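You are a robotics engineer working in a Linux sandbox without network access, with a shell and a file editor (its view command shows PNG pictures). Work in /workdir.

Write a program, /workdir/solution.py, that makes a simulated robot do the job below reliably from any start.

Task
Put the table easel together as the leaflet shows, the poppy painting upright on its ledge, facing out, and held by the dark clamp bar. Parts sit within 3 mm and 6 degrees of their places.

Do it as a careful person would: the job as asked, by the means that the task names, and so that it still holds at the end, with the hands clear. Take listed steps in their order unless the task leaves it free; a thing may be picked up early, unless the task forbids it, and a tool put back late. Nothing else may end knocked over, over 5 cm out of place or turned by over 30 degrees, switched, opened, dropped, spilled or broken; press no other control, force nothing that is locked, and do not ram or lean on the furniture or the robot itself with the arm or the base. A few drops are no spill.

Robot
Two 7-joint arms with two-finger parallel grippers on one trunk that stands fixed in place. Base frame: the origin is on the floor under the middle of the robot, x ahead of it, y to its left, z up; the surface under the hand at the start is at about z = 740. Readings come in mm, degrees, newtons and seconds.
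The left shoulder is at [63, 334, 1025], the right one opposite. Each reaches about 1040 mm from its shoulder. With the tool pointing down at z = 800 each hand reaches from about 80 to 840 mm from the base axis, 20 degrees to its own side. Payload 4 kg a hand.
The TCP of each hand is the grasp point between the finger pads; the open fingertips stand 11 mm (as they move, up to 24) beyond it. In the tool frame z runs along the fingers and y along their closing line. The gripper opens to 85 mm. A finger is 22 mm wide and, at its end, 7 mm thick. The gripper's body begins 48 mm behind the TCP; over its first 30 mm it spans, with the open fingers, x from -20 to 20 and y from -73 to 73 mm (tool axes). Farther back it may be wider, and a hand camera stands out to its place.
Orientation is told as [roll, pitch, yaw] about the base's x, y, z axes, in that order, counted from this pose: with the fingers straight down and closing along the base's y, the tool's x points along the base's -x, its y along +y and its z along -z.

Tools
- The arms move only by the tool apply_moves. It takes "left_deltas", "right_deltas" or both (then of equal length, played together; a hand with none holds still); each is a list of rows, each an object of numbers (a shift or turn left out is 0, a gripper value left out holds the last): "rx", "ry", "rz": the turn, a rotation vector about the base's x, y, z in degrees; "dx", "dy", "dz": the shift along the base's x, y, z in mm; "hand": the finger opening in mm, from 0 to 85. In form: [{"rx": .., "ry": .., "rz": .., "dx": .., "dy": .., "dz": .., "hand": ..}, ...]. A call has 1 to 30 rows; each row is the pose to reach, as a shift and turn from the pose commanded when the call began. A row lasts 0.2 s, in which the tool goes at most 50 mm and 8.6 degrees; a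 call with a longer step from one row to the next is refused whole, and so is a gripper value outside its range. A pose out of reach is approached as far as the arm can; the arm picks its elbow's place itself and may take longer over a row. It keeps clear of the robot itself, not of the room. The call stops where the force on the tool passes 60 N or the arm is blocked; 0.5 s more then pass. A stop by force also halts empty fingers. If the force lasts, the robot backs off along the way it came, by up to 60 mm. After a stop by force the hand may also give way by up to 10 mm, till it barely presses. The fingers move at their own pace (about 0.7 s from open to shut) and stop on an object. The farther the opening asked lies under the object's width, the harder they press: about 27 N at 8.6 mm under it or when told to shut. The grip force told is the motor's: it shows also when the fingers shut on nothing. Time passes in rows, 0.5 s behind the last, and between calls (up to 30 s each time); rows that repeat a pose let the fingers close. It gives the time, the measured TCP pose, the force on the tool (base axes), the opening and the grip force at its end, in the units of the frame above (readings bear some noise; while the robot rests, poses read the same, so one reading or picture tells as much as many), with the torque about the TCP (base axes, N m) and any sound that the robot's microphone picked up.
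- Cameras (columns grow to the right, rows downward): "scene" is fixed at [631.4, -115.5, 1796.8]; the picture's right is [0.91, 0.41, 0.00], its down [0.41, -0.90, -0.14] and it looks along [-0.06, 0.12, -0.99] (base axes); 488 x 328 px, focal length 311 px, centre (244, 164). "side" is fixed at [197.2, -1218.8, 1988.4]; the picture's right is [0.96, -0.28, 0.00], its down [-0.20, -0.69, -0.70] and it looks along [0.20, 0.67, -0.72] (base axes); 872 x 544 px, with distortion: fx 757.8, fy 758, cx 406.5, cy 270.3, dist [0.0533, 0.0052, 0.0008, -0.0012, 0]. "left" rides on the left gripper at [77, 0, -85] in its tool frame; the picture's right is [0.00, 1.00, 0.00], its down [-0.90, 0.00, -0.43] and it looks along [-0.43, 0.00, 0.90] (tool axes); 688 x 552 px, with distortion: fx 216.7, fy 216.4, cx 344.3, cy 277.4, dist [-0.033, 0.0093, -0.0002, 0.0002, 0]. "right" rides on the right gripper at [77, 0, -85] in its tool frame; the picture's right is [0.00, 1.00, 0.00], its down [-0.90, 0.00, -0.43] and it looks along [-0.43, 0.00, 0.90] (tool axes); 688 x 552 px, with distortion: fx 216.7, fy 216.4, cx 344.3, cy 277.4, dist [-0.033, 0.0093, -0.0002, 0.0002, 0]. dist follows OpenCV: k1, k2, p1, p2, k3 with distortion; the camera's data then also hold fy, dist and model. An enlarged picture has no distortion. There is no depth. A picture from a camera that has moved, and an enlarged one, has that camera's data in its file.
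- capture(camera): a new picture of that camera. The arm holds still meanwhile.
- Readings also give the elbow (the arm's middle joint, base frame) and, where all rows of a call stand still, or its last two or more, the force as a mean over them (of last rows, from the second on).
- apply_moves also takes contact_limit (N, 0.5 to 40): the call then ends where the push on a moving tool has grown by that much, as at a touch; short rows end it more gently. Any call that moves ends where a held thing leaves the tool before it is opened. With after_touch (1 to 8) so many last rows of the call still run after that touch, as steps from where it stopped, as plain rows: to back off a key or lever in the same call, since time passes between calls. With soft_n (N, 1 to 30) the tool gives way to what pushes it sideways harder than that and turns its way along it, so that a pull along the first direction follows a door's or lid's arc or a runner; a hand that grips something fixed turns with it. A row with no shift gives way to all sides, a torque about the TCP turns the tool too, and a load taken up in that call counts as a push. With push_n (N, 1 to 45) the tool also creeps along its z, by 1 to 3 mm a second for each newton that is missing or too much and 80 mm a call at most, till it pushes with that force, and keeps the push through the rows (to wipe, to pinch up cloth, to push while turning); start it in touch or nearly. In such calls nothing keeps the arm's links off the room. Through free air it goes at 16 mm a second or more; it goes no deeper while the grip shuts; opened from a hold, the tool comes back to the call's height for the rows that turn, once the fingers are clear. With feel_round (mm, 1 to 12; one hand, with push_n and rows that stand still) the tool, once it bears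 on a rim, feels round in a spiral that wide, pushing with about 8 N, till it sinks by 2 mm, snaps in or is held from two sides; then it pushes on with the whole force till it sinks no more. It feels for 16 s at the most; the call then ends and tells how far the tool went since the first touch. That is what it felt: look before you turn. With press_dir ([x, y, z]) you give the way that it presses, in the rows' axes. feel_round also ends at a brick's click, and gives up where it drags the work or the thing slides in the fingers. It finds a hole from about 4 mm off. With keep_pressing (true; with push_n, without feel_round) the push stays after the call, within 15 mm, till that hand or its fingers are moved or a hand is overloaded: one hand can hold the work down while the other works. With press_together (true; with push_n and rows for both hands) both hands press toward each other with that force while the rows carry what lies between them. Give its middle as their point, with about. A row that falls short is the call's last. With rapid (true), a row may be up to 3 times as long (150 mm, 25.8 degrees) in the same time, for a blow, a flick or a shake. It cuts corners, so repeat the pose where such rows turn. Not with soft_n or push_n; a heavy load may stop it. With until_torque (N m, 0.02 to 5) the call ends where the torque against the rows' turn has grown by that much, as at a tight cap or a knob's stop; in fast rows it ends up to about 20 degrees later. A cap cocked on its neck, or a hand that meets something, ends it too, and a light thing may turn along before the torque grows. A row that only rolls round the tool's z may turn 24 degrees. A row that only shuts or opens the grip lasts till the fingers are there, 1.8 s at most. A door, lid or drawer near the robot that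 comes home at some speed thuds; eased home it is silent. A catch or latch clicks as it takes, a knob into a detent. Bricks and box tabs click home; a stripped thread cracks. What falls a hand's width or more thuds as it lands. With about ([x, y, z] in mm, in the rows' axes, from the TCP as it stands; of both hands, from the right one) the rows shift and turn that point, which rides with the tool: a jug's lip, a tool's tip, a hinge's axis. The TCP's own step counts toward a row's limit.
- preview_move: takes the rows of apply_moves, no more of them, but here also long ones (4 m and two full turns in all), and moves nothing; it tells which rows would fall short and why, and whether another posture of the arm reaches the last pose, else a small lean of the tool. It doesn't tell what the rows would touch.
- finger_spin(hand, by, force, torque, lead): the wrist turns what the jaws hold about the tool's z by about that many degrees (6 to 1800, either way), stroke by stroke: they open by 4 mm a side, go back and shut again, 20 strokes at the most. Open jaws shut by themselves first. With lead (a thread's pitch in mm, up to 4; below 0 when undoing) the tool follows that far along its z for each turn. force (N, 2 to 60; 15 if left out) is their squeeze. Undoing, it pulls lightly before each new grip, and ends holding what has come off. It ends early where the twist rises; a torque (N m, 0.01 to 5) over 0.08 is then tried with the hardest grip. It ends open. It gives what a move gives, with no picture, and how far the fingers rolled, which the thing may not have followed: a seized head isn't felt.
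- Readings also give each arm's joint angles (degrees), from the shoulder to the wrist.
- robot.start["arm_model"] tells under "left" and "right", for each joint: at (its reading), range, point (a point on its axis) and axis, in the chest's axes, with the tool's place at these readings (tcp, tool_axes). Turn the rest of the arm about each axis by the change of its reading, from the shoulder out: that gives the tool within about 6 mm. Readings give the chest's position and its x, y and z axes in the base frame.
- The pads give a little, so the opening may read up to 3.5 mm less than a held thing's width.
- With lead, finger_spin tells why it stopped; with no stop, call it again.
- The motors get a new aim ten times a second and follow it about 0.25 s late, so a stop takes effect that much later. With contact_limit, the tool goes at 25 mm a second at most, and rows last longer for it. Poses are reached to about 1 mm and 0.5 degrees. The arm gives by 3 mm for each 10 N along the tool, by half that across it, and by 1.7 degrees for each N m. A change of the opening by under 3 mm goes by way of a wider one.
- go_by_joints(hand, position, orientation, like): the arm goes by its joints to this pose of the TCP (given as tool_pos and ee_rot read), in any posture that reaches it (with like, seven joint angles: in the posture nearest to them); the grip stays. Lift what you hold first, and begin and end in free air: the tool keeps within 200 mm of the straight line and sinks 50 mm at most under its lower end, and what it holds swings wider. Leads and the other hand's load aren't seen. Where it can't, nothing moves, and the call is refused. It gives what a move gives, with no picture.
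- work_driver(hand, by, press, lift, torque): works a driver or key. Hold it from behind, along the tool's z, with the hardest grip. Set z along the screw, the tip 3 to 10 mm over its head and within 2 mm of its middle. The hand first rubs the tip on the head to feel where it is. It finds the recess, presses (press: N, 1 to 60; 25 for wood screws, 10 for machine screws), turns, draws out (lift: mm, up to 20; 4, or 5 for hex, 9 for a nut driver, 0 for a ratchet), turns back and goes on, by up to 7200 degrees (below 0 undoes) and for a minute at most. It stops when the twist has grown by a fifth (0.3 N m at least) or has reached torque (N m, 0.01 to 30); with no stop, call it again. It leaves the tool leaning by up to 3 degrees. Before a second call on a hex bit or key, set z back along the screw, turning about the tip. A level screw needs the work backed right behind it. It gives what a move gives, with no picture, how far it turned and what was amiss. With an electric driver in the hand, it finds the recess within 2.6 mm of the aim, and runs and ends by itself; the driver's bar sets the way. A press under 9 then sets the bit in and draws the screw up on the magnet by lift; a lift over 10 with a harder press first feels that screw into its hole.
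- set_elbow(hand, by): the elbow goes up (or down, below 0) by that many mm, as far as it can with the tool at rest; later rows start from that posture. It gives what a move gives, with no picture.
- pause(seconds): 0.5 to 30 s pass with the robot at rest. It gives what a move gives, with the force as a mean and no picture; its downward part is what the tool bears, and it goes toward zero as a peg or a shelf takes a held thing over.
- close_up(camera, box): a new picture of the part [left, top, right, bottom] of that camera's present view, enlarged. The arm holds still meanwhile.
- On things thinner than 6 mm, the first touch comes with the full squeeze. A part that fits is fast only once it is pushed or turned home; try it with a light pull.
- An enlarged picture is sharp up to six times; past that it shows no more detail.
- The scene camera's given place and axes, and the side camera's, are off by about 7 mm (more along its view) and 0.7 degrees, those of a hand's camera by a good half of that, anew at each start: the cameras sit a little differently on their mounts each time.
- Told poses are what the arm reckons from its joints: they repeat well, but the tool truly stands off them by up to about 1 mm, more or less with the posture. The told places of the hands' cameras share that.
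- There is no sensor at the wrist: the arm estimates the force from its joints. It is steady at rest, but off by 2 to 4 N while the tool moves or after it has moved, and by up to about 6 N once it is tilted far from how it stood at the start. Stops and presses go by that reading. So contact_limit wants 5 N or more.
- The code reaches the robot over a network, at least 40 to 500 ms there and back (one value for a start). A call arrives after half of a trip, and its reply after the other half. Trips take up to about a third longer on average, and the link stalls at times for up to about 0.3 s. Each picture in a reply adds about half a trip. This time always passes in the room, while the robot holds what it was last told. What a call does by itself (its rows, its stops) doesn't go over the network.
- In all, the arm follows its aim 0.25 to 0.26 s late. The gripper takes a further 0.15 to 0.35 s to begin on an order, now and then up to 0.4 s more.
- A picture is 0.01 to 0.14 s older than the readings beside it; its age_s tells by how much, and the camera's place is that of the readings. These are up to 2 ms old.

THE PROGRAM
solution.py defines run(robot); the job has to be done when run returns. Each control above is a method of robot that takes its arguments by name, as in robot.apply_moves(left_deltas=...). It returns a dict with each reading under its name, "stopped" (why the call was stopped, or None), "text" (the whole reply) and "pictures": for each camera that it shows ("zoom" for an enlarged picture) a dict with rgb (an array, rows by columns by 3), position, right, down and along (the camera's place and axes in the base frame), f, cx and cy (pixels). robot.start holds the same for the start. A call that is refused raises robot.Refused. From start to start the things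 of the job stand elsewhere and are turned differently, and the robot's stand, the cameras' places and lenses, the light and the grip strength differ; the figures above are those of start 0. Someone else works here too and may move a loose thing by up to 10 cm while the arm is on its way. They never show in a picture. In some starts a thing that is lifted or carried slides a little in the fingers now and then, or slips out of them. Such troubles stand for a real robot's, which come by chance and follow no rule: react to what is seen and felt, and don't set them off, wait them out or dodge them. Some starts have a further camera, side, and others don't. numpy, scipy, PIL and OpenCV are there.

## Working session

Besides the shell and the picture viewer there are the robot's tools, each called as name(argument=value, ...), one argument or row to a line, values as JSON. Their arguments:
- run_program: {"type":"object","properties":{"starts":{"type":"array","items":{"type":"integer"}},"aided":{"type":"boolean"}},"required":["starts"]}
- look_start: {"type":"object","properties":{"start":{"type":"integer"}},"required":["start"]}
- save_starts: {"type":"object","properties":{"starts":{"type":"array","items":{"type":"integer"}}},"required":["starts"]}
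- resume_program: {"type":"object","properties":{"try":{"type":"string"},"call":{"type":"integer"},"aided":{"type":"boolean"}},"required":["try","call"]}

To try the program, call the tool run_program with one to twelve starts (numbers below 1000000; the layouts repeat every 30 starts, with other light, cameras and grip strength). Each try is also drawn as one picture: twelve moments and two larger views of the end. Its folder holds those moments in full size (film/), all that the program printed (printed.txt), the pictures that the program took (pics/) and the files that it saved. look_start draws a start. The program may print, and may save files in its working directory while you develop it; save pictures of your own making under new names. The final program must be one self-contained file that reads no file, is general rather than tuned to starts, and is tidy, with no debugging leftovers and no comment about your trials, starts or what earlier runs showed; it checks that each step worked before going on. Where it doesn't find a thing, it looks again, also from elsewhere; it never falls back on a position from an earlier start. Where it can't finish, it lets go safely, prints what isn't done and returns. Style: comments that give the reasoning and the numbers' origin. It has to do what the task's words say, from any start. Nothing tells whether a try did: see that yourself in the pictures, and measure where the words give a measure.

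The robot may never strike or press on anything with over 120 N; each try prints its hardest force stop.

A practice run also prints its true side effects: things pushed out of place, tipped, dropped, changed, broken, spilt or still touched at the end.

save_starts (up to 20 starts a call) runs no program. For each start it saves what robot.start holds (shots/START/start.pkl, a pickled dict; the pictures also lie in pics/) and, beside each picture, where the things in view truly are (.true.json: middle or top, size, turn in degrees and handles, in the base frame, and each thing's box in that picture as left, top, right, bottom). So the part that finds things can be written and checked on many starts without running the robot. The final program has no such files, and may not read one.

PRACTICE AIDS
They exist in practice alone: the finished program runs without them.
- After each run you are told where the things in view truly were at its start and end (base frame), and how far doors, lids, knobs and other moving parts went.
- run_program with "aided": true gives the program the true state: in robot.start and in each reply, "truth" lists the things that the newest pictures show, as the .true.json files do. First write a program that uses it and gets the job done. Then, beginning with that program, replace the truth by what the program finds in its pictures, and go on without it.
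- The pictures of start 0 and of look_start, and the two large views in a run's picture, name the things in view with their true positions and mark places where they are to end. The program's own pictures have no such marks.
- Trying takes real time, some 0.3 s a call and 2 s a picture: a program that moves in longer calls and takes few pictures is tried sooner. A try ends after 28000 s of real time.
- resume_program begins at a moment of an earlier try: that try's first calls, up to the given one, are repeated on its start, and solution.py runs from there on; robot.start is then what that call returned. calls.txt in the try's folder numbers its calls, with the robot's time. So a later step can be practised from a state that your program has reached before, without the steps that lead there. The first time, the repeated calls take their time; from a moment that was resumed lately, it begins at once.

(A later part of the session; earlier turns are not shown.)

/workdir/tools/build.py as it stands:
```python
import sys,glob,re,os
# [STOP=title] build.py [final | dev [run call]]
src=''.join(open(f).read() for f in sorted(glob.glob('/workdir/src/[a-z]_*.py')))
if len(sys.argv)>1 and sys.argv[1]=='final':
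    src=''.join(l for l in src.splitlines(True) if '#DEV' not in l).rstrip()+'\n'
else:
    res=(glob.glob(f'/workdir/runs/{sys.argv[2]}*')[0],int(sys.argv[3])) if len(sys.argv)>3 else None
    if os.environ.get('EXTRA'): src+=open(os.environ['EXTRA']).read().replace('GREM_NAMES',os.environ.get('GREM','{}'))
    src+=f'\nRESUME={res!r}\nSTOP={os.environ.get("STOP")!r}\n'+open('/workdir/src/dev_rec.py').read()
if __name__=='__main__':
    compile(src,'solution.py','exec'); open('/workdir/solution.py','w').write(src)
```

View /workdir/v/p_057_start186.png

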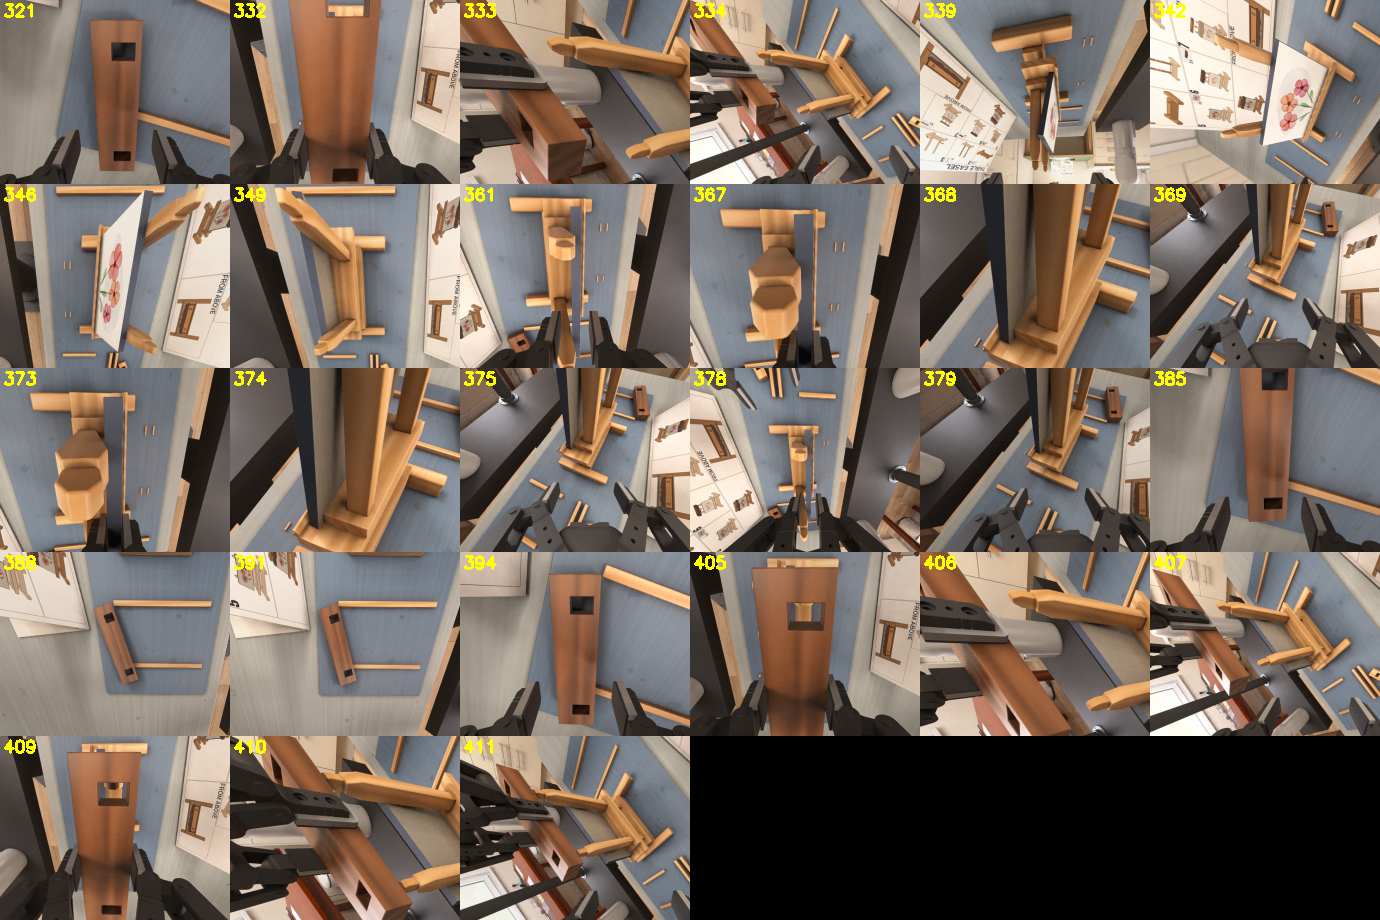

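View /workdir/v/ends_057.png

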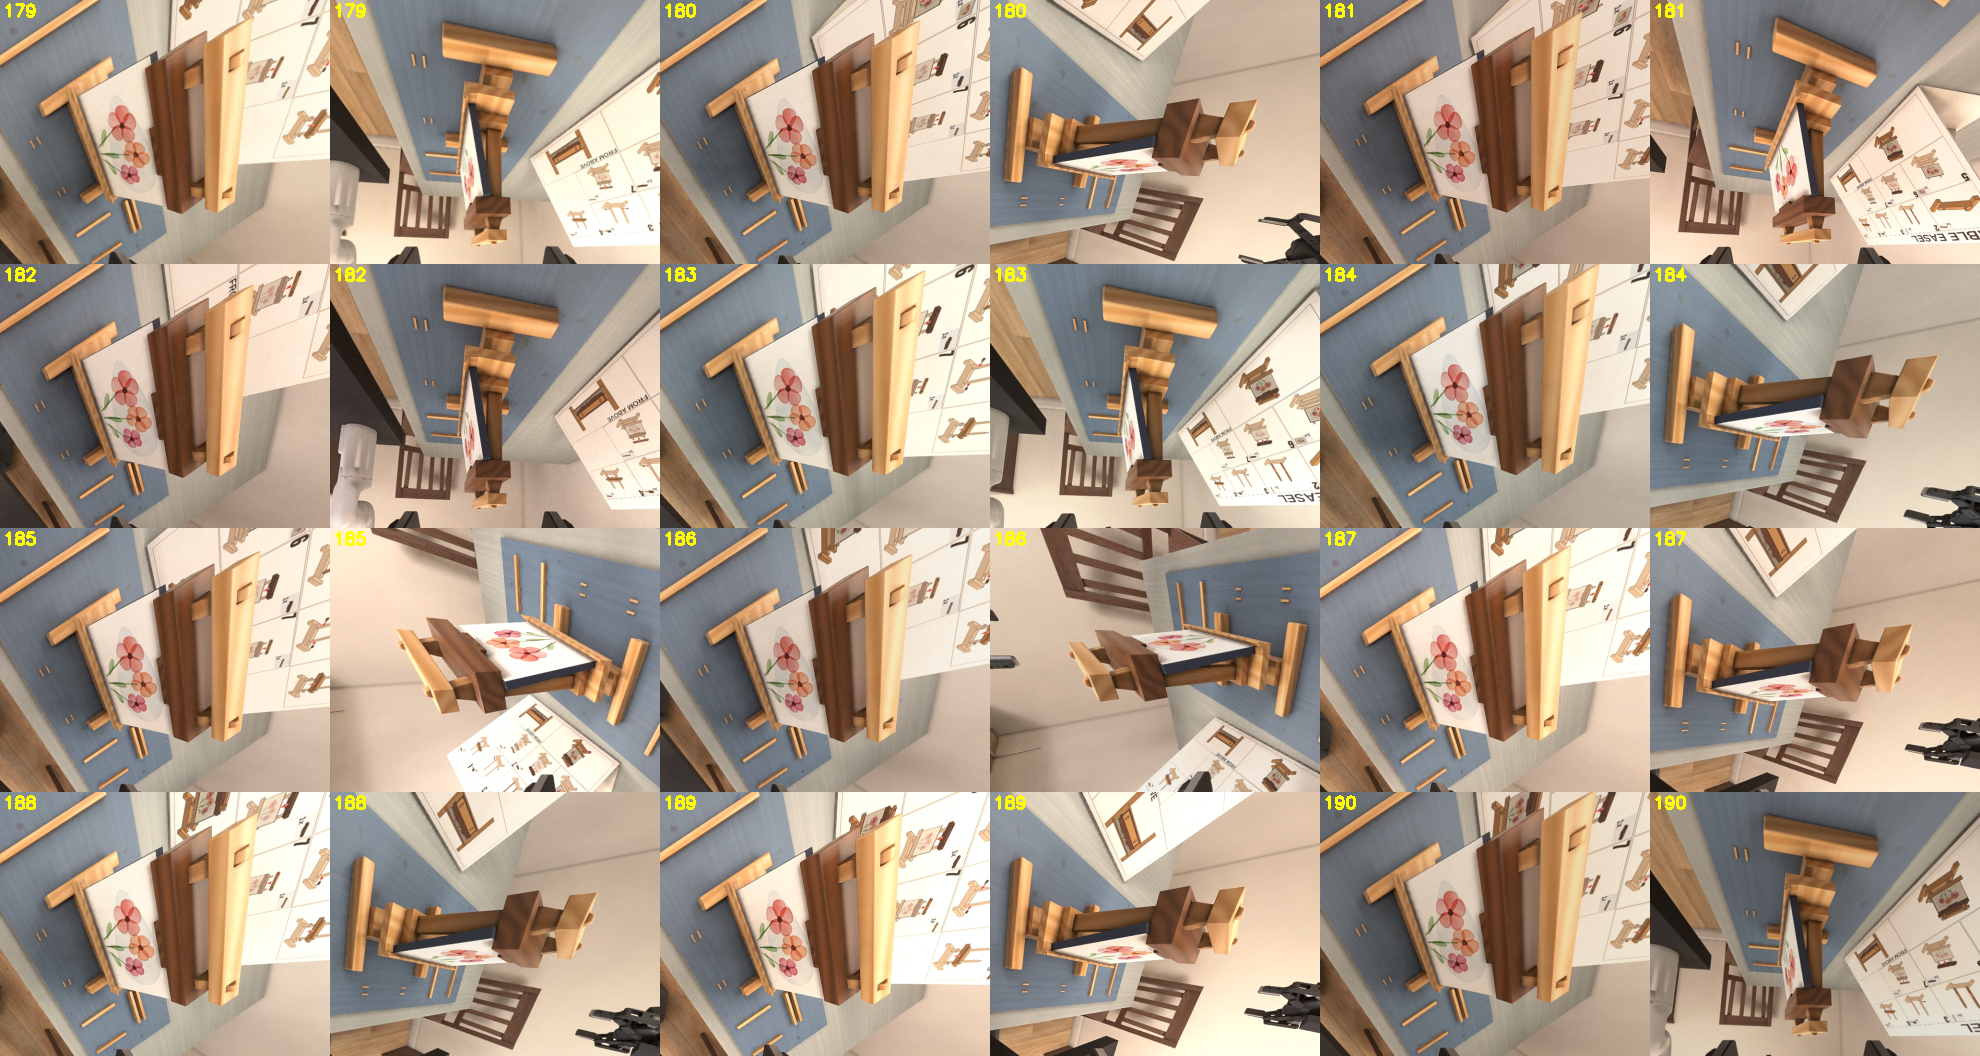

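```bash
cd /workdir && python3 tools/build.py dev
```

```text
(no output)
```

run_program(
  starts=[186,191,192,193,194,195,196,197,198,199,200,201],
  aided=true,
)

```text
start 186: the program ran to its end; ended at 704 s after 383 calls; force stops 0; side effects: none; picture: runs/058_start186/film.png
truly, at the start (base frame, mm): easel post middle [320.0, 169.0, 763.0], turned 85.0 degrees; easel peg middle [315.0, -34.0, 755.0], turned -164.0 degrees; easel post middle [320.0, -339.0, 763.0], turned 94.0 degrees; easel peg middle [315.0, -136.0, 755.0], turned -164.0 degrees; easel ledge middle [392.0, 170.0, 770.0], turned -90.0 degrees; poppy painting middle [465.0, -325.0, 808.0], turned -90.0 degrees; dark clamp bar middle [507.0, 227.0, 763.0], turned 108.0 degrees; easel top rail middle [529.0, -374.0, 755.0], turned -65.0 degrees; easel base middle [425.0, -85.0, 767.0], turned -90.0 degrees; table easel drawing board middle [420.0, -85.0, 751.0], turned -90.0 degrees; table easel leaflet middle [706.0, -47.0, 873.0], turned -84.0 degrees
truly, at the end (base frame, mm): easel post middle [423.0, -24.0, 881.0], turned 90.0 degrees; easel peg middle [424.0, -16.0, 813.0], turned 166.0 degrees; easel post middle [423.0, -144.0, 881.0], turned 90.0 degrees; easel peg middle [424.0, -152.0, 813.0], turned 14.0 degrees; easel ledge middle [408.0, -84.0, 834.0], turned -90.0 degrees; poppy painting middle [398.0, -83.0, 893.0], turned -90.0 degrees; dark clamp bar middle [416.0, -84.0, 960.0], turned -90.0 degrees; easel top rail middle [422.0, -84.0, 999.0], turned 89.0 degrees
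The right peg: it no longer lies where it was seen.
The easel is together and has been checked.
cpu 158 real 1362

start 191: the program ran to its end; ended at 1365 s after 619 calls; force stops 0; side effects: none; picture: runs/058_start191/film.png
truly, at the start (base frame, mm): easel post middle [320.0, 219.0, 763.0], turned 86.0 degrees; easel peg middle [315.0, 16.0, 755.0], turned -164.0 degrees; easel post middle [320.0, -289.0, 763.0], turned 94.0 degrees; easel peg middle [315.0, -86.0, 755.0], turned -164.0 degrees; easel ledge middle [392.0, 220.0, 770.0], turned -90.0 degrees; poppy painting middle [465.0, -275.0, 808.0], turned -90.0 degrees; dark clamp bar middle [556.0, 232.0, 759.0], turned 6.0 degrees; easel top rail middle [376.0, -348.0, 763.0], turned 98.0 degrees; easel base middle [425.0, -35.0, 767.0], turned -90.0 degrees; table easel drawing board middle [420.0, -35.0, 751.0], turned -90.0 degrees; table easel leaflet middle [693.0, -98.0, 873.0], turned -87.0 degrees
truly, at the end (base frame, mm): easel post middle [425.0, 22.0, 881.0], turned 89.0 degrees; easel peg middle [426.0, 31.0, 813.0], turned 163.0 degrees; easel post middle [422.0, -98.0, 881.0], turned 89.0 degrees; easel peg middle [423.0, -106.0, 813.0], turned -178.0 degrees; easel ledge middle [409.0, -38.0, 834.0], turned -91.0 degrees; poppy painting middle [397.0, -38.0, 893.0], turned -91.0 degrees; dark clamp bar middle [416.0, -37.0, 960.0], turned -91.0 degrees; easel top rail middle [422.0, -37.0, 999.0], turned -91.0 degrees
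The right post: it slipped out of the fingers.
The right post: it slipped out of the fingers.
The right peg: it slipped out of the fingers.
The right peg: it has slid too far in the fingers.
The right peg: it has slid too far in the fingers.
The right peg: it had to be set down otherwise first.
The ledge: it slipped out of the fingers.
The easel is together and has been checked.
cpu 292 real 1983

start 192: the program ran to its end; ended at 668 s after 361 calls; force stops 0; side effects: none; picture: runs/058_start192/film.png
truly, at the start (base frame, mm): easel post middle [470.0, 319.0, 763.0], turned 87.0 degrees; easel peg middle [465.0, 116.0, 755.0], turned -164.0 degrees; easel post middle [470.0, -189.0, 763.0], turned 92.0 degrees; easel peg middle [465.0, 14.0, 755.0], turned -164.0 degrees; easel ledge middle [542.0, 320.0, 770.0], turned -90.0 degrees; poppy painting middle [615.0, -175.0, 808.0], turned -90.0 degrees; dark clamp bar middle [685.0, 354.0, 763.0], turned 95.0 degrees; easel top rail middle [537.0, -274.0, 761.0], turned 86.0 degrees; easel base middle [575.0, 65.0, 767.0], turned -90.0 degrees; table easel drawing board middle [570.0, 65.0, 751.0], turned -90.0 degrees
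truly, at the end (base frame, mm): easel post middle [574.0, 127.0, 881.0], turned 90.0 degrees; easel peg middle [575.0, 135.0, 813.0], turned 165.0 degrees; easel post middle [574.0, 6.0, 881.0], turned 90.0 degrees; easel peg middle [575.0, -3.0, 813.0], turned 14.0 degrees; easel ledge middle [559.0, 66.0, 834.0], turned -90.0 degrees; poppy painting middle [549.0, 67.0, 893.0], turned -90.0 degrees; dark clamp bar middle [567.0, 67.0, 960.0], turned -90.0 degrees; easel top rail middle [573.0, 67.0, 999.0], turned 90.0 degrees
The clamp bar: it no longer lies where it was seen.
The easel is together and has been checked.
cpu 168 real 1358

start 193: the program ran to its end; ended at 695 s after 355 calls; force stops 0; side effects: none; picture: runs/058_start193/film.png
truly, at the start (base frame, mm): easel post middle [420.0, 219.0, 763.0], turned 86.0 degrees; easel peg middle [415.0, 16.0, 755.0], turned -164.0 degrees; easel post middle [420.0, -289.0, 763.0], turned 94.0 degrees; easel peg middle [415.0, -86.0, 755.0], turned -164.0 degrees; easel ledge middle [492.0, 220.0, 770.0], turned -90.0 degrees; poppy painting middle [565.0, -275.0, 808.0], turned -90.0 degrees; dark clamp bar middle [677.0, 240.0, 759.0], turned -2.0 degrees; easel top rail middle [480.0, -285.0, 763.0], turned -90.0 degrees; easel base middle [525.0, -35.0, 767.0], turned -90.0 degrees; table easel drawing board middle [520.0, -35.0, 751.0], turned -90.0 degrees; table easel leaflet middle [832.0, -106.0, 873.0], turned -84.0 degrees
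truly, at the end (base frame, mm): easel post middle [523.0, 25.0, 881.0], turned 90.0 degrees; easel peg middle [525.0, 34.0, 813.0], turned 166.0 degrees; easel post middle [523.0, -95.0, 881.0], turned 90.0 degrees; easel peg middle [524.0, -104.0, 813.0], turned 13.0 degrees; easel ledge middle [508.0, -34.0, 833.0], turned -90.0 degrees; poppy painting middle [498.0, -34.0, 893.0], turned -90.0 degrees; dark clamp bar middle [516.0, -35.0, 960.0], turned -90.0 degrees; easel top rail middle [522.0, -35.0, 999.0], turned -90.0 degrees
The easel is together and has been checked.
cpu 182 real 1362

start 194: the program ran to its end; ended at 798 s after 377 calls; force stops 0; side effects: none; picture: runs/058_start194/film.png
truly, at the start (base frame, mm): easel post middle [420.0, 219.0, 763.0], turned 86.0 degrees; easel peg middle [415.0, 16.0, 755.0], turned -164.0 degrees; easel post middle [420.0, -289.0, 763.0], turned 94.0 degrees; easel peg middle [415.0, -86.0, 755.0], turned -164.0 degrees; easel ledge middle [519.0, 248.0, 770.0], turned 89.0 degrees; poppy painting middle [565.0, -275.0, 808.0], turned -90.0 degrees; dark clamp bar middle [613.0, 274.0, 763.0], turned 81.0 degrees; easel top rail middle [488.0, -348.0, 763.0], turned -102.0 degrees; easel base middle [525.0, -35.0, 767.0], turned -90.0 degrees; table easel drawing board middle [520.0, -35.0, 751.0], turned -90.0 degrees
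truly, at the end (base frame, mm): easel post middle [523.0, 26.0, 881.0], turned 90.0 degrees; easel peg middle [524.0, 34.0, 813.0], turned 165.0 degrees; easel post middle [522.0, -95.0, 881.0], turned 90.0 degrees; easel peg middle [523.0, -103.0, 813.0], turned 13.0 degrees; easel ledge middle [507.0, -35.0, 834.0], turned -90.0 degrees; poppy painting middle [497.0, -34.0, 893.0], turned -90.0 degrees; dark clamp bar middle [515.0, -34.0, 960.0], turned -91.0 degrees; easel top rail middle [521.0, -34.0, 999.0], turned 89.0 degrees
The ledge: it had to be set down otherwise first.
The easel is together and has been checked.
cpu 182 real 1510

start 195: the program ran to its end; ended at 709 s after 391 calls; force stops 0; side effects: none; picture: runs/058_start195/film.png
truly, at the start (base frame, mm): easel post middle [320.0, 219.0, 763.0], turned 95.0 degrees; easel peg middle [315.0, 16.0, 755.0], turned -164.0 degrees; easel post middle [320.0, -289.0, 763.0], turned 86.0 degrees; easel peg middle [315.0, -86.0, 755.0], turned -164.0 degrees; easel ledge middle [378.0, 262.0, 770.0], turned -93.0 degrees; poppy painting middle [465.0, -275.0, 808.0], turned -90.0 degrees; dark clamp bar middle [472.0, 239.0, 763.0], turned 89.0 degrees; easel top rail middle [380.0, -285.0, 763.0], turned -90.0 degrees; easel base middle [425.0, -35.0, 767.0], turned -90.0 degrees; table easel drawing board middle [420.0, -35.0, 751.0], turned -90.0 degrees; table easel leaflet middle [688.0, -150.0, 873.0], turned -89.0 degrees
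truly, at the end (base frame, mm): easel post middle [423.0, 25.0, 881.0], turned 90.0 degrees; easel peg middle [425.0, 33.0, 813.0], turned 166.0 degrees; easel post middle [423.0, -95.0, 881.0], turned 90.0 degrees; easel peg middle [425.0, -103.0, 813.0], turned 14.0 degrees; easel ledge middle [408.0, -34.0, 834.0], turned -90.0 degrees; poppy painting middle [398.0, -33.0, 893.0], turned -90.0 degrees; dark clamp bar middle [416.0, -35.0, 960.0], turned -90.0 degrees; easel top rail middle [422.0, -35.0, 999.0], turned 90.0 degrees; table easel leaflet middle [688.0, -150.0, 873.0], turned -89.0 degrees
The left post: it had to be set down otherwise first.
The easel is together and has been checked.
cpu 169 real 1419

start 196: the program ran to its end; ended at 733 s after 364 calls; force stops 0; side effects: none; picture: runs/058_start196/film.png
truly, at the start (base frame, mm): easel post middle [320.0, 319.0, 763.0], turned 81.0 degrees; easel peg middle [315.0, 116.0, 755.0], turned -164.0 degrees; easel post middle [320.0, -189.0, 763.0], turned 98.0 degrees; easel peg middle [315.0, 14.0, 755.0], turned -164.0 degrees; easel ledge middle [392.0, 320.0, 770.0], turned -90.0 degrees; poppy painting middle [465.0, -175.0, 808.0], turned -90.0 degrees; dark clamp bar middle [559.0, 355.0, 760.0], turned 166.0 degrees; easel top rail middle [512.0, -183.0, 755.0], turned -97.0 degrees; easel base middle [425.0, 65.0, 767.0], turned -90.0 degrees; table easel drawing board middle [420.0, 65.0, 751.0], turned -90.0 degrees; table easel leaflet middle [743.0, 73.0, 873.0], turned -89.0 degrees
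truly, at the end (base frame, mm): easel post middle [423.0, 125.0, 881.0], turned 90.0 degrees; easel peg middle [425.0, 133.0, 813.0], turned 167.0 degrees; easel post middle [423.0, 4.0, 881.0], turned 90.0 degrees; easel peg middle [424.0, -4.0, 813.0], turned 14.0 degrees; easel ledge middle [408.0, 65.0, 834.0], turned -90.0 degrees; poppy painting middle [398.0, 65.0, 893.0], turned -90.0 degrees; dark clamp bar middle [416.0, 64.0, 960.0], turned -90.0 degrees; easel top rail middle [422.0, 65.0, 999.0], turned 90.0 degrees
The easel is together and has been checked.
cpu 172 real 1437

start 197: the program ran to its end; ended at 955 s after 439 calls; force stops 0; side effects: none; picture: runs/058_start197/film.png
truly, at the start (base frame, mm): easel post middle [470.0, 269.0, 763.0], turned 86.0 degrees; easel peg middle [465.0, 66.0, 755.0], turned -164.0 degrees; easel post middle [470.0, -239.0, 763.0], turned 93.0 degrees; easel peg middle [465.0, -36.0, 755.0], turned -164.0 degrees; easel ledge middle [542.0, 270.0, 770.0], turned -90.0 degrees; poppy painting middle [615.0, -225.0, 808.0], turned -90.0 degrees; dark clamp bar middle [698.0, 306.0, 759.0], turned -158.0 degrees; easel top rail middle [533.0, -282.0, 762.0], turned 105.0 degrees; easel base middle [575.0, 15.0, 767.0], turned -90.0 degrees; table easel drawing board middle [570.0, 15.0, 751.0], turned -90.0 degrees; table easel leaflet middle [865.0, -60.0, 873.0], turned -82.0 degrees
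truly, at the end (base frame, mm): easel post middle [575.0, 75.0, 881.0], turned 90.0 degrees; easel peg middle [576.0, 84.0, 813.0], turned 175.0 degrees; easel post middle [575.0, -45.0, 881.0], turned 90.0 degrees; easel peg middle [576.0, -54.0, 813.0], turned 13.0 degrees; easel ledge middle [560.0, 15.0, 833.0], turned -90.0 degrees; poppy painting middle [550.0, 16.0, 893.0], turned -90.0 degrees; dark clamp bar middle [568.0, 15.0, 960.0], turned -90.0 degrees; easel top rail middle [574.0, 15.0, 999.0], turned 90.0 degrees
The left post: it slipped out of the fingers.
The left peg: it slipped out of the fingers.
The left peg: it had to be set down otherwise first.
The easel is together and has been checked.
cpu 199 real 1555

start 198: the program ran to its end; ended at 749 s after 368 calls; force stops 0; side effects: none; picture: runs/058_start198/film.png
truly, at the start (base frame, mm): easel post middle [370.0, 319.0, 763.0], turned 88.0 degrees; easel peg middle [365.0, 116.0, 755.0], turned -164.0 degrees; easel post middle [370.0, -189.0, 763.0], turned 92.0 degrees; easel peg middle [365.0, 14.0, 755.0], turned -164.0 degrees; easel ledge middle [442.0, 320.0, 770.0], turned -90.0 degrees; poppy painting middle [515.0, -175.0, 808.0], turned -90.0 degrees; dark clamp bar middle [563.0, 371.0, 763.0], turned 67.0 degrees; easel top rail middle [478.0, -157.0, 755.0], turned 93.0 degrees; easel base middle [475.0, 65.0, 767.0], turned -90.0 degrees; table easel drawing board middle [470.0, 65.0, 751.0], turned -90.0 degrees; table easel leaflet middle [784.0, 45.0, 873.0], turned -91.0 degrees
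truly, at the end (base frame, mm): easel post middle [473.0, 125.0, 881.0], turned 90.0 degrees; easel peg middle [474.0, 133.0, 813.0], turned 165.0 degrees; easel post middle [473.0, 5.0, 881.0], turned 90.0 degrees; easel peg middle [475.0, -4.0, 813.0], turned 14.0 degrees; easel ledge middle [458.0, 65.0, 834.0], turned -90.0 degrees; poppy painting middle [447.0, 65.0, 893.0], turned -90.0 degrees; dark clamp bar middle [466.0, 65.0, 960.0], turned -90.0 degrees; easel top rail middle [472.0, 65.0, 999.0], turned 90.0 degrees
The right post: it slipped out of the fingers.
The easel is together and has been checked.
cpu 192 real 1500

start 199: the program ran to its end; ended at 722 s after 352 calls; force stops 0; side effects: none; picture: runs/058_start199/film.png
truly, at the start (base frame, mm): easel post middle [470.0, 219.0, 763.0], turned 86.0 degrees; easel peg middle [465.0, 16.0, 755.0], turned -164.0 degrees; easel post middle [470.0, -289.0, 763.0], turned 93.0 degrees; easel peg middle [465.0, -86.0, 755.0], turned -164.0 degrees; easel ledge middle [542.0, 220.0, 770.0], turned -90.0 degrees; poppy painting middle [615.0, -275.0, 808.0], turned -90.0 degrees; dark clamp bar middle [696.0, 172.0, 759.0], turned 94.0 degrees; easel top rail middle [550.0, -267.0, 763.0], turned -91.0 degrees; easel base middle [575.0, -35.0, 767.0], turned -90.0 degrees; table easel drawing board middle [570.0, -35.0, 751.0], turned -90.0 degrees; table easel leaflet middle [862.0, 47.0, 873.0], turned -90.0 degrees
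truly, at the end (base frame, mm): easel post middle [575.0, 25.0, 881.0], turned 90.0 degrees; easel peg middle [576.0, 34.0, 813.0], turned 166.0 degrees; easel post middle [575.0, -95.0, 881.0], turned 90.0 degrees; easel peg middle [576.0, -104.0, 813.0], turned 14.0 degrees; easel ledge middle [560.0, -35.0, 834.0], turned -90.0 degrees; poppy painting middle [549.0, -35.0, 893.0], turned -90.0 degrees; dark clamp bar middle [568.0, -35.0, 960.0], turned -90.0 degrees; easel top rail middle [573.0, -35.0, 999.0], turned 90.0 degrees
The easel is together and has been checked.
cpu 160 real 1425

start 200: the program ran to its end; ended at 775 s after 374 calls; force stops 0; side effects: none; picture: runs/058_start200/film.png
truly, at the start (base frame, mm): easel post middle [470.0, 269.0, 763.0], turned 82.0 degrees; easel peg middle [465.0, 66.0, 755.0], turned -164.0 degrees; easel post middle [470.0, -239.0, 763.0], turned 97.0 degrees; easel peg middle [465.0, -36.0, 755.0], turned -164.0 degrees; easel ledge middle [542.0, 270.0, 770.0], turned -90.0 degrees; poppy painting middle [615.0, -225.0, 808.0], turned -90.0 degrees; dark clamp bar middle [691.0, 347.0, 759.0], turned 104.0 degrees; easel top rail middle [678.0, -211.0, 755.0], turned -68.0 degrees; easel base middle [575.0, 15.0, 767.0], turned -90.0 degrees; table easel drawing board middle [570.0, 15.0, 751.0], turned -90.0 degrees
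truly, at the end (base frame, mm): easel post middle [574.0, 74.0, 881.0], turned 90.0 degrees; easel peg middle [575.0, 84.0, 813.0], turned 166.0 degrees; easel post middle [573.0, -46.0, 881.0], turned 90.0 degrees; easel peg middle [575.0, -55.0, 813.0], turned 15.0 degrees; easel ledge middle [559.0, 14.0, 833.0], turned -90.0 degrees; poppy painting middle [548.0, 14.0, 893.0], turned -90.0 degrees; dark clamp bar middle [566.0, 15.0, 960.0], turned -90.0 degrees; easel top rail middle [572.0, 14.0, 999.0], turned -90.0 degrees
The easel is together and has been checked.
cpu 164 real 1416

start 201: the program ran to its end; ended at 721 s after 354 calls; force stops 0; side effects: none; picture: runs/058_start201/film.png
truly, at the start (base frame, mm): easel post middle [370.0, 269.0, 763.0], turned 86.0 degrees; easel peg middle [365.0, 66.0, 755.0], turned -164.0 degrees; easel post middle [370.0, -239.0, 763.0], turned 94.0 degrees; easel peg middle [365.0, -36.0, 755.0], turned -164.0 degrees; easel ledge middle [442.0, 270.0, 770.0], turned -90.0 degrees; poppy painting middle [515.0, -225.0, 808.0], turned -90.0 degrees; dark clamp bar middle [598.0, 314.0, 759.0], turned 42.0 degrees; easel top rail middle [447.0, -205.0, 761.0], turned -80.0 degrees; easel base middle [475.0, 15.0, 767.0], turned -90.0 degrees; table easel drawing board middle [470.0, 15.0, 751.0], turned -90.0 degrees; table easel leaflet middle [789.0, -3.0, 873.0], turned -81.0 degrees
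truly, at the end (base frame, mm): easel post middle [473.0, 76.0, 881.0], turned 90.0 degrees; easel peg middle [474.0, 84.0, 813.0], turned 171.0 degrees; easel post middle [473.0, -45.0, 881.0], turned 90.0 degrees; easel peg middle [474.0, -53.0, 813.0], turned 14.0 degrees; easel ledge middle [458.0, 15.0, 834.0], turned -90.0 degrees; poppy painting middle [447.0, 15.0, 893.0], turned -90.0 degrees; dark clamp bar middle [466.0, 15.0, 960.0], turned -90.0 degrees; easel top rail middle [472.0, 15.0, 999.0], turned -91.0 degrees
The easel is together and has been checked.
cpu 156 real 1332
```

```bash
cd /workdir && cp final_057.py /tmp/final_057.py && python3 tools/audit.py 058 | cut -c1-220; grep -h "^CHECK " runs/058*/dev.txt | sed 's/np\.//g' | cut -c1-420 | head -20; cat runs/057_start186/pics/339_zoom.json; grep -n CHECKPOINT runs/058_start186/dev.txt; cat tools/replay.py
```

```text
-false peg 1 med -0.48 -0.48@058/191
-false post 13 med -0.38 -0.42@058/196 -0.42@058/196 -0.4@058/200 -0.39@058/197 -0.39@058/197 -0.39@058/199 -0.38@058/192
-togo bar 12 med -0.1 -0.3@058/195 -0.2@058/193 -0.2@058/197 -0.2@058/200 -0.2@058/201 -0.1@058/194 -0.1@058/198
-togo ledge 12 med -0.4 -0.8@058/200 -0.6@058/197 -0.6@058/198 -0.5@058/193 -0.4@058/186 -0.4@058/191 -0.4@058/194
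-togo painting 12 med -1.25 -1.7@058/195 -1.6@058/186 -1.6@058/198 -1.3@058/193 -1.3@058/196 -1.3@058/201 -1.2@058/191
-togo peg 27 med -0.4 -0.8@058/192 -0.8@058/197 -0.7@058/191 -0.6@058/191 -0.6@058/191 -0.6@058/194 -0.6@058/196
-togo post 32 med -0.1 -0.4@058/197 -0.3@058/193 -0.2@058/194 -0.2@058/195 -0.2@058/195 -0.2@058/196 -0.2@058/197
-togo rail 12 med -0.6 -0.8@058/192 -0.8@058/196 -0.7@058/186 -0.7@058/191 -0.7@058/198 -0.6@058/193 -0.6@058/194
base best 12 med 0.92 0.87@058/199 0.89@058/192 0.89@058/196 0.91@058/197 0.91@058/200 0.92@058/191 0.92@058/193
board 44 med 0.875 0.73@058/191 0.76@058/191 0.76@058/194 0.76@058/199 0.78@058/198 0.79@058/186 0.79@058/192
calib 24 med 0.91 0.9@058/191 0.9@058/191 0.9@058/195 0.9@058/195 0.91@058/186 0.91@058/186 0.91@058/193
measure base 408 med 0.95 0.71@058/199 0.71@058/199 0.75@058/199 0.78@058/200 0.8@058/186 0.81@058/186 0.82@058/198
measure clamp bar 61 med 0.99 0.94@058/191 0.95@058/196 0.95@058/198 0.96@058/191 0.96@058/198 0.96@058/201 0.97@058/186
measure ledge 108 med 0.92 0.79@058/191 0.79@058/198 0.81@058/191 0.82@058/196 0.82@058/196 0.82@058/198 0.83@058/198
measure painting 60 med 0.99 0.91@058/194 0.91@058/195 0.93@058/193 0.93@058/200 0.94@058/191 0.94@058/195 0.94@058/195
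measure peg 75 med 0.99 0.52@058/191 0.54@058/191 0.82@058/191 0.84@058/191 0.89@058/191 0.92@058/191 0.93@058/197
measure post 452 med 0.98 0.8@058/201 0.82@058/198 0.83@058/198 0.84@058/191 0.84@058/195 0.84@058/196 0.85@058/186
measure top rail 60 med 0.99 0.9@058/198 0.9@058/200 0.92@058/195 0.92@058/198 0.93@058/192 0.94@058/186 0.94@058/195
pick clamp bar 13 med 1.0 0.11@058/192 0.98@058/201 1.0@058/186 1.0@058/191 1.0@058/192 1.0@058/193 1.0@058/194
pick ledge 14 med 0.99 0.98@058/194 0.98@058/194 0.98@058/198 0.99@058/186 0.99@058/193 0.99@058/195 0.99@058/197
pick painting 12 med 0.925 0.85@058/199 0.86@058/198 0.89@058/191 0.89@058/193 0.9@058/194 0.91@058/192 0.94@058/197
pick peg 31 med 1.0 0.53@058/186 0.99@058/191 0.99@058/191 0.99@058/192 0.99@058/196 1.0@058/186 1.0@058/186
pick post 29 med 1.0 1.0@058/186 1.0@058/186 1.0@058/191 1.0@058/191 1.0@058/191 1.0@058/191 1.0@058/192
pick top rail 12 med 1.0 1.0@058/186 1.0@058/191 1.0@058/192 1.0@058/193 1.0@058/194 1.0@058/195 1.0@058/196
poppy share 24 med 0.321 0.315@058/192 0.318@058/191 0.318@058/198 0.318@058/201 0.319@058/196 0.32@058/192 0.32@058/193
poppy z 24 med 70.0 69@058/194 69@058/201 70@058/186 70@058/191 70@058/192 70@058/192 70@058/193
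review base 42 med 0.975 0.88@058/191 0.9@058/191 0.91@058/197 0.92@058/191 0.93@058/186 0.94@058/201 0.95@058/191
review clamp bar 6 med 0.975 0.96@058/197 0.96@058/197 0.97@058/197 0.98@058/195 0.99@058/191 1.0@058/194
review ledge 8 med 0.95 0.91@058/197 0.92@058/191 0.94@058/194 0.95@058/191 0.95@058/197 0.96@058/195 0.98@058/197
review painting 9 med 0.95 0.94@058/191 0.94@058/191 0.95@058/191 0.95@058/191 0.95@058/198 0.96@058/191 0.99@058/186
review peg 5 med 0.9 0.86@058/197 0.88@058/191 0.9@058/197 0.93@058/191 0.98@058/195
review post 1 med 0.92 0.92@058/195
review top rail 5 med 1.0 0.98@058/191 0.99@058/191 1.0@058/191 1.0@058/191 1.0@058/198
CHECK [('left post', True_, True, -0.1, 0.5), ('right post', True_, True, -0.0, 0.6), ('left peg', None, True, 0.5, 1.2), ('right peg', None, True, 0.5, 1.3), ('ledge', True_, True, -0.4, 0.7), ('painting', True_, True, 0.5, 1.6), ('clamp bar', True_, True, -0.0, 0.5), ('top rail', True_, True, 0.7, 0.8)]
CHECK [('left post', True_, True, -0.0, 0.2), ('right post', True_, True, 0.1, 0.3), ('left peg', True_, True, 0.6, 0.8)]
CHECK [('left post', True_, True, -0.1, 0.3), ('right post', True_, True, 0.1, 0.3), ('left peg', True_, True, 0.6, 1.1)]
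CHECK [('left post', True_, True, -0.1, 0.2), ('right post', True_, True, 0.1, 0.4), ('left peg', True_, True, 0.7, 1.2)]
CHECK [('left post', True_, True, -0.1, 0.7), ('right post', True_, True, -0.1, 0.8), ('left peg', None, True, 0.5, 1.3), ('right peg', None, True, 0.5, 1.3), ('ledge', True_, True, -0.4, 0.9), ('painting', True_, True, 0.8, 1.2), ('clamp bar', True_, True, -0.0, 0.4), ('top rail', True_, True, 0.7, 0.9)]
CHECK [('left post', True_, True, -0.1, 0.7), ('right post', True_, True, 0.1, 0.9), ('left peg', None, True, 0.2, 1.1), ('right peg', None, True, 0.8, 1.3), ('ledge', True_, True, -0.3, 0.8), ('painting', True_, True, 0.6, 1.1), ('clamp bar', True_, True, 0.0, 0.5), ('top rail', True_, True, 0.8, 0.9)]
CHECK [('left post', True_, True, 0.1, 0.8), ('right post', True_, True, 0.3, 0.9), ('left peg', None, True, 0.3, 1.4), ('right peg', None, True, 0.5, 1.2), ('ledge', True_, True, -0.5, 1.0), ('painting', True_, True, 0.9, 1.3), ('clamp bar', True_, True, -0.2, 0.5), ('top rail', True_, True, 0.6, 0.7)]
CHECK [('left post', True_, True, -0.2, 0.7), ('right post', True_, True, -0.1, 0.8), ('left peg', None, True, 0.2, 1.3), ('right peg', None, True, 0.6, 1.2), ('ledge', True_, True, -0.4, 0.8), ('painting', True_, True, 0.7, 1.2), ('clamp bar', True_, True, -0.1, 0.6), ('top rail', True_, True, 0.6, 0.8)]
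CHECK [('left post', True_, True, 0.2, 0.8), ('right post', True_, True, 0.2, 0.7), ('left peg', None, True, 0.2, 1.0), ('right peg', None, True, 0.3, 1.4), ('ledge', True_, True, -0.3, 0.9), ('painting', True_, True, 0.5, 1.7), ('clamp bar', True_, True, -0.3, 0.6), ('top rail', True_, True, 0.4, 0.6)]
CHECK [('left post', True_, True, -0.2, 0.8), ('right post', True_, True, -0.0, 0.8), ('left peg', None, True, 0.4, 1.1), ('right peg', None, True, 0.6, 1.4), ('ledge', True_, True, -0.4, 1.0), ('painting', True_, True, 0.7, 1.3), ('clamp bar', True_, True, -0.0, 0.5), ('top rail', True_, True, 0.8, 1.0)]
CHECK [('left post', True_, True, 0.2, 0.4), ('right post', True_, True, 0.4, 0.4)]
CHECK [('left post', True_, True, -0.1, 0.8), ('right post', True_, True, 0.1, 0.8), ('left peg', None, True, 0.2, 0.4), ('right peg', None, True, 0.8, 1.1), ('ledge', True_, True, -0.6, 1.1), ('painting', True_, True, 0.6, 1.2), ('clamp bar', True_, True, -0.2, 0.5), ('top rail', True_, True, 0.6, 0.7)]
CHECK [('left post', True_, True, 0.0, 0.7), ('right post', True_, True, 0.1, 0.8), ('left peg', None, True, 0.0, 1.2), ('right peg', None, True, 0.4, 1.2), ('ledge', True_, True, -0.6, 1.0), ('painting', True_, True, 0.8, 1.6), ('clamp bar', True_, True, -0.1, 0.5), ('top rail', True_, True, 0.7, 0.9)]
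CHECK [('left post', True_, True, -0.0, 0.7), ('right post', True_, True, 0.0, 0.9), ('left peg', None, True, 0.3, 1.0), ('right peg', None, True, 0.1, 1.3), ('ledge', True_, True, -0.4, 1.1), ('painting', True_, True, 0.6, 1.2), ('clamp bar', True_, True, -0.1, 0.6), ('top rail', True_, True, 0.6, 0.7)]
CHECK [('left post', True_, True, 0.1, 0.7), ('right post', True_, True, 0.2, 0.8), ('left peg', None, True, 0.3, 1.1), ('right peg', None, True, 0.4, 1.4), ('ledge', True_, True, -0.8, 1.1), ('painting', True_, True, 0.5, 1.1), ('clamp bar', True_, True, -0.2, 0.6), ('top rail', True_, True, 0.1, 0.7)]
CHECK [('left post', True_, True, -0.1, 0.6), ('right post', True_, True, 0.1, 0.8), ('left peg', None, True, 0.3, 1.0), ('right peg', None, True, 0.4, 1.2), ('ledge', True_, True, -0.4, 1.0), ('painting', True_, True, 0.7, 1.3), ('clamp bar', True_, True, -0.2, 0.5), ('top rail', True_, True, 0.6, 0.7)]
{"position": [362.5, -370.0, 1014.8], "right": [-0.9842, 0.1775, -0.0024], "down": [0.0269, 0.1623, 0.9864], "along": [0.1754, 0.9707, -0.1645], "f": 373.1, "cx": 366.7, "cy": 458.2, "age_s": 0.036}119:CHECKPOINT 54 cpu 81
153:CHECKPOINT 87 cpu 88
185:CHECKPOINT 119 cpu 94
230:CHECKPOINT 160 cpu 98
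267:CHECKPOINT 184 cpu 107
315:CHECKPOINT 226 cpu 112
360:CHECKPOINT 262 cpu 122
407:CHECKPOINT 297 cpu 130
452:CHECKPOINT 332 cpu 139
492:CHECKPOINT 364 cpu 148
# replay.py runprefix [from=call] [tags...]: replays a logged run offline with the present sources; draws the tagged fits to v/
import sys
args=sys.argv[1:]
exec(open('/workdir/tools/dev.py').read())
folder=(glob.glob(f'/workdir/runs/{args[0]}') or glob.glob(f'/workdir/runs/{args[0]}*'))[0]
if 'own' in args:
    exec(open(folder+'/solution.py').read()); RESUME=STOP=None
for f in glob.glob('/workdir/v/r_*.png'): os.remove(f)
def draw(tag):
    if not any(tag.startswith(a) or a=='all' for a in args[1:]): return
    views,guesses,others,sightings,H,cams,jit=DEV.last
    ims=[]
    for v,c in zip(views,cams):
        old=v.camera; v.camera=c
        ims.append(overlay(v,[(g.shape,s.pose) for g,s in zip(guesses,sightings)],others,1,f'{DEV.rec.n} {tag}'))
        v.camera=old
    mont(ims,2 if len(ims)!=3 else 3,f'/workdir/v/r_{DEV.rec.n:03d}_{tag}.png')
DEV.draw=draw
LOG=pickle.load(open(folder+'/log.pkl','rb'))
for a in args:
    if a.startswith('from='):
        states=pickle.load(open(folder+'/states.pkl','rb'))
        n=max(k for k in states if k<=int(a[5:])); k=LOG['state']['n'] if LOG['state'] else 0; i=1
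        while k<n: k+=not isinstance(LOG['calls'][i][2],str); i+=1
        LOG=dict(calls=[('start',{},states[n]['start'])]+LOG['calls'][i:],state=states[n])
class Off:
    offline=LOG
    class Refused(Exception): pass
if os.environ.get("PATCH"): exec(open(os.environ["PATCH"]).read())
run(Off())
```

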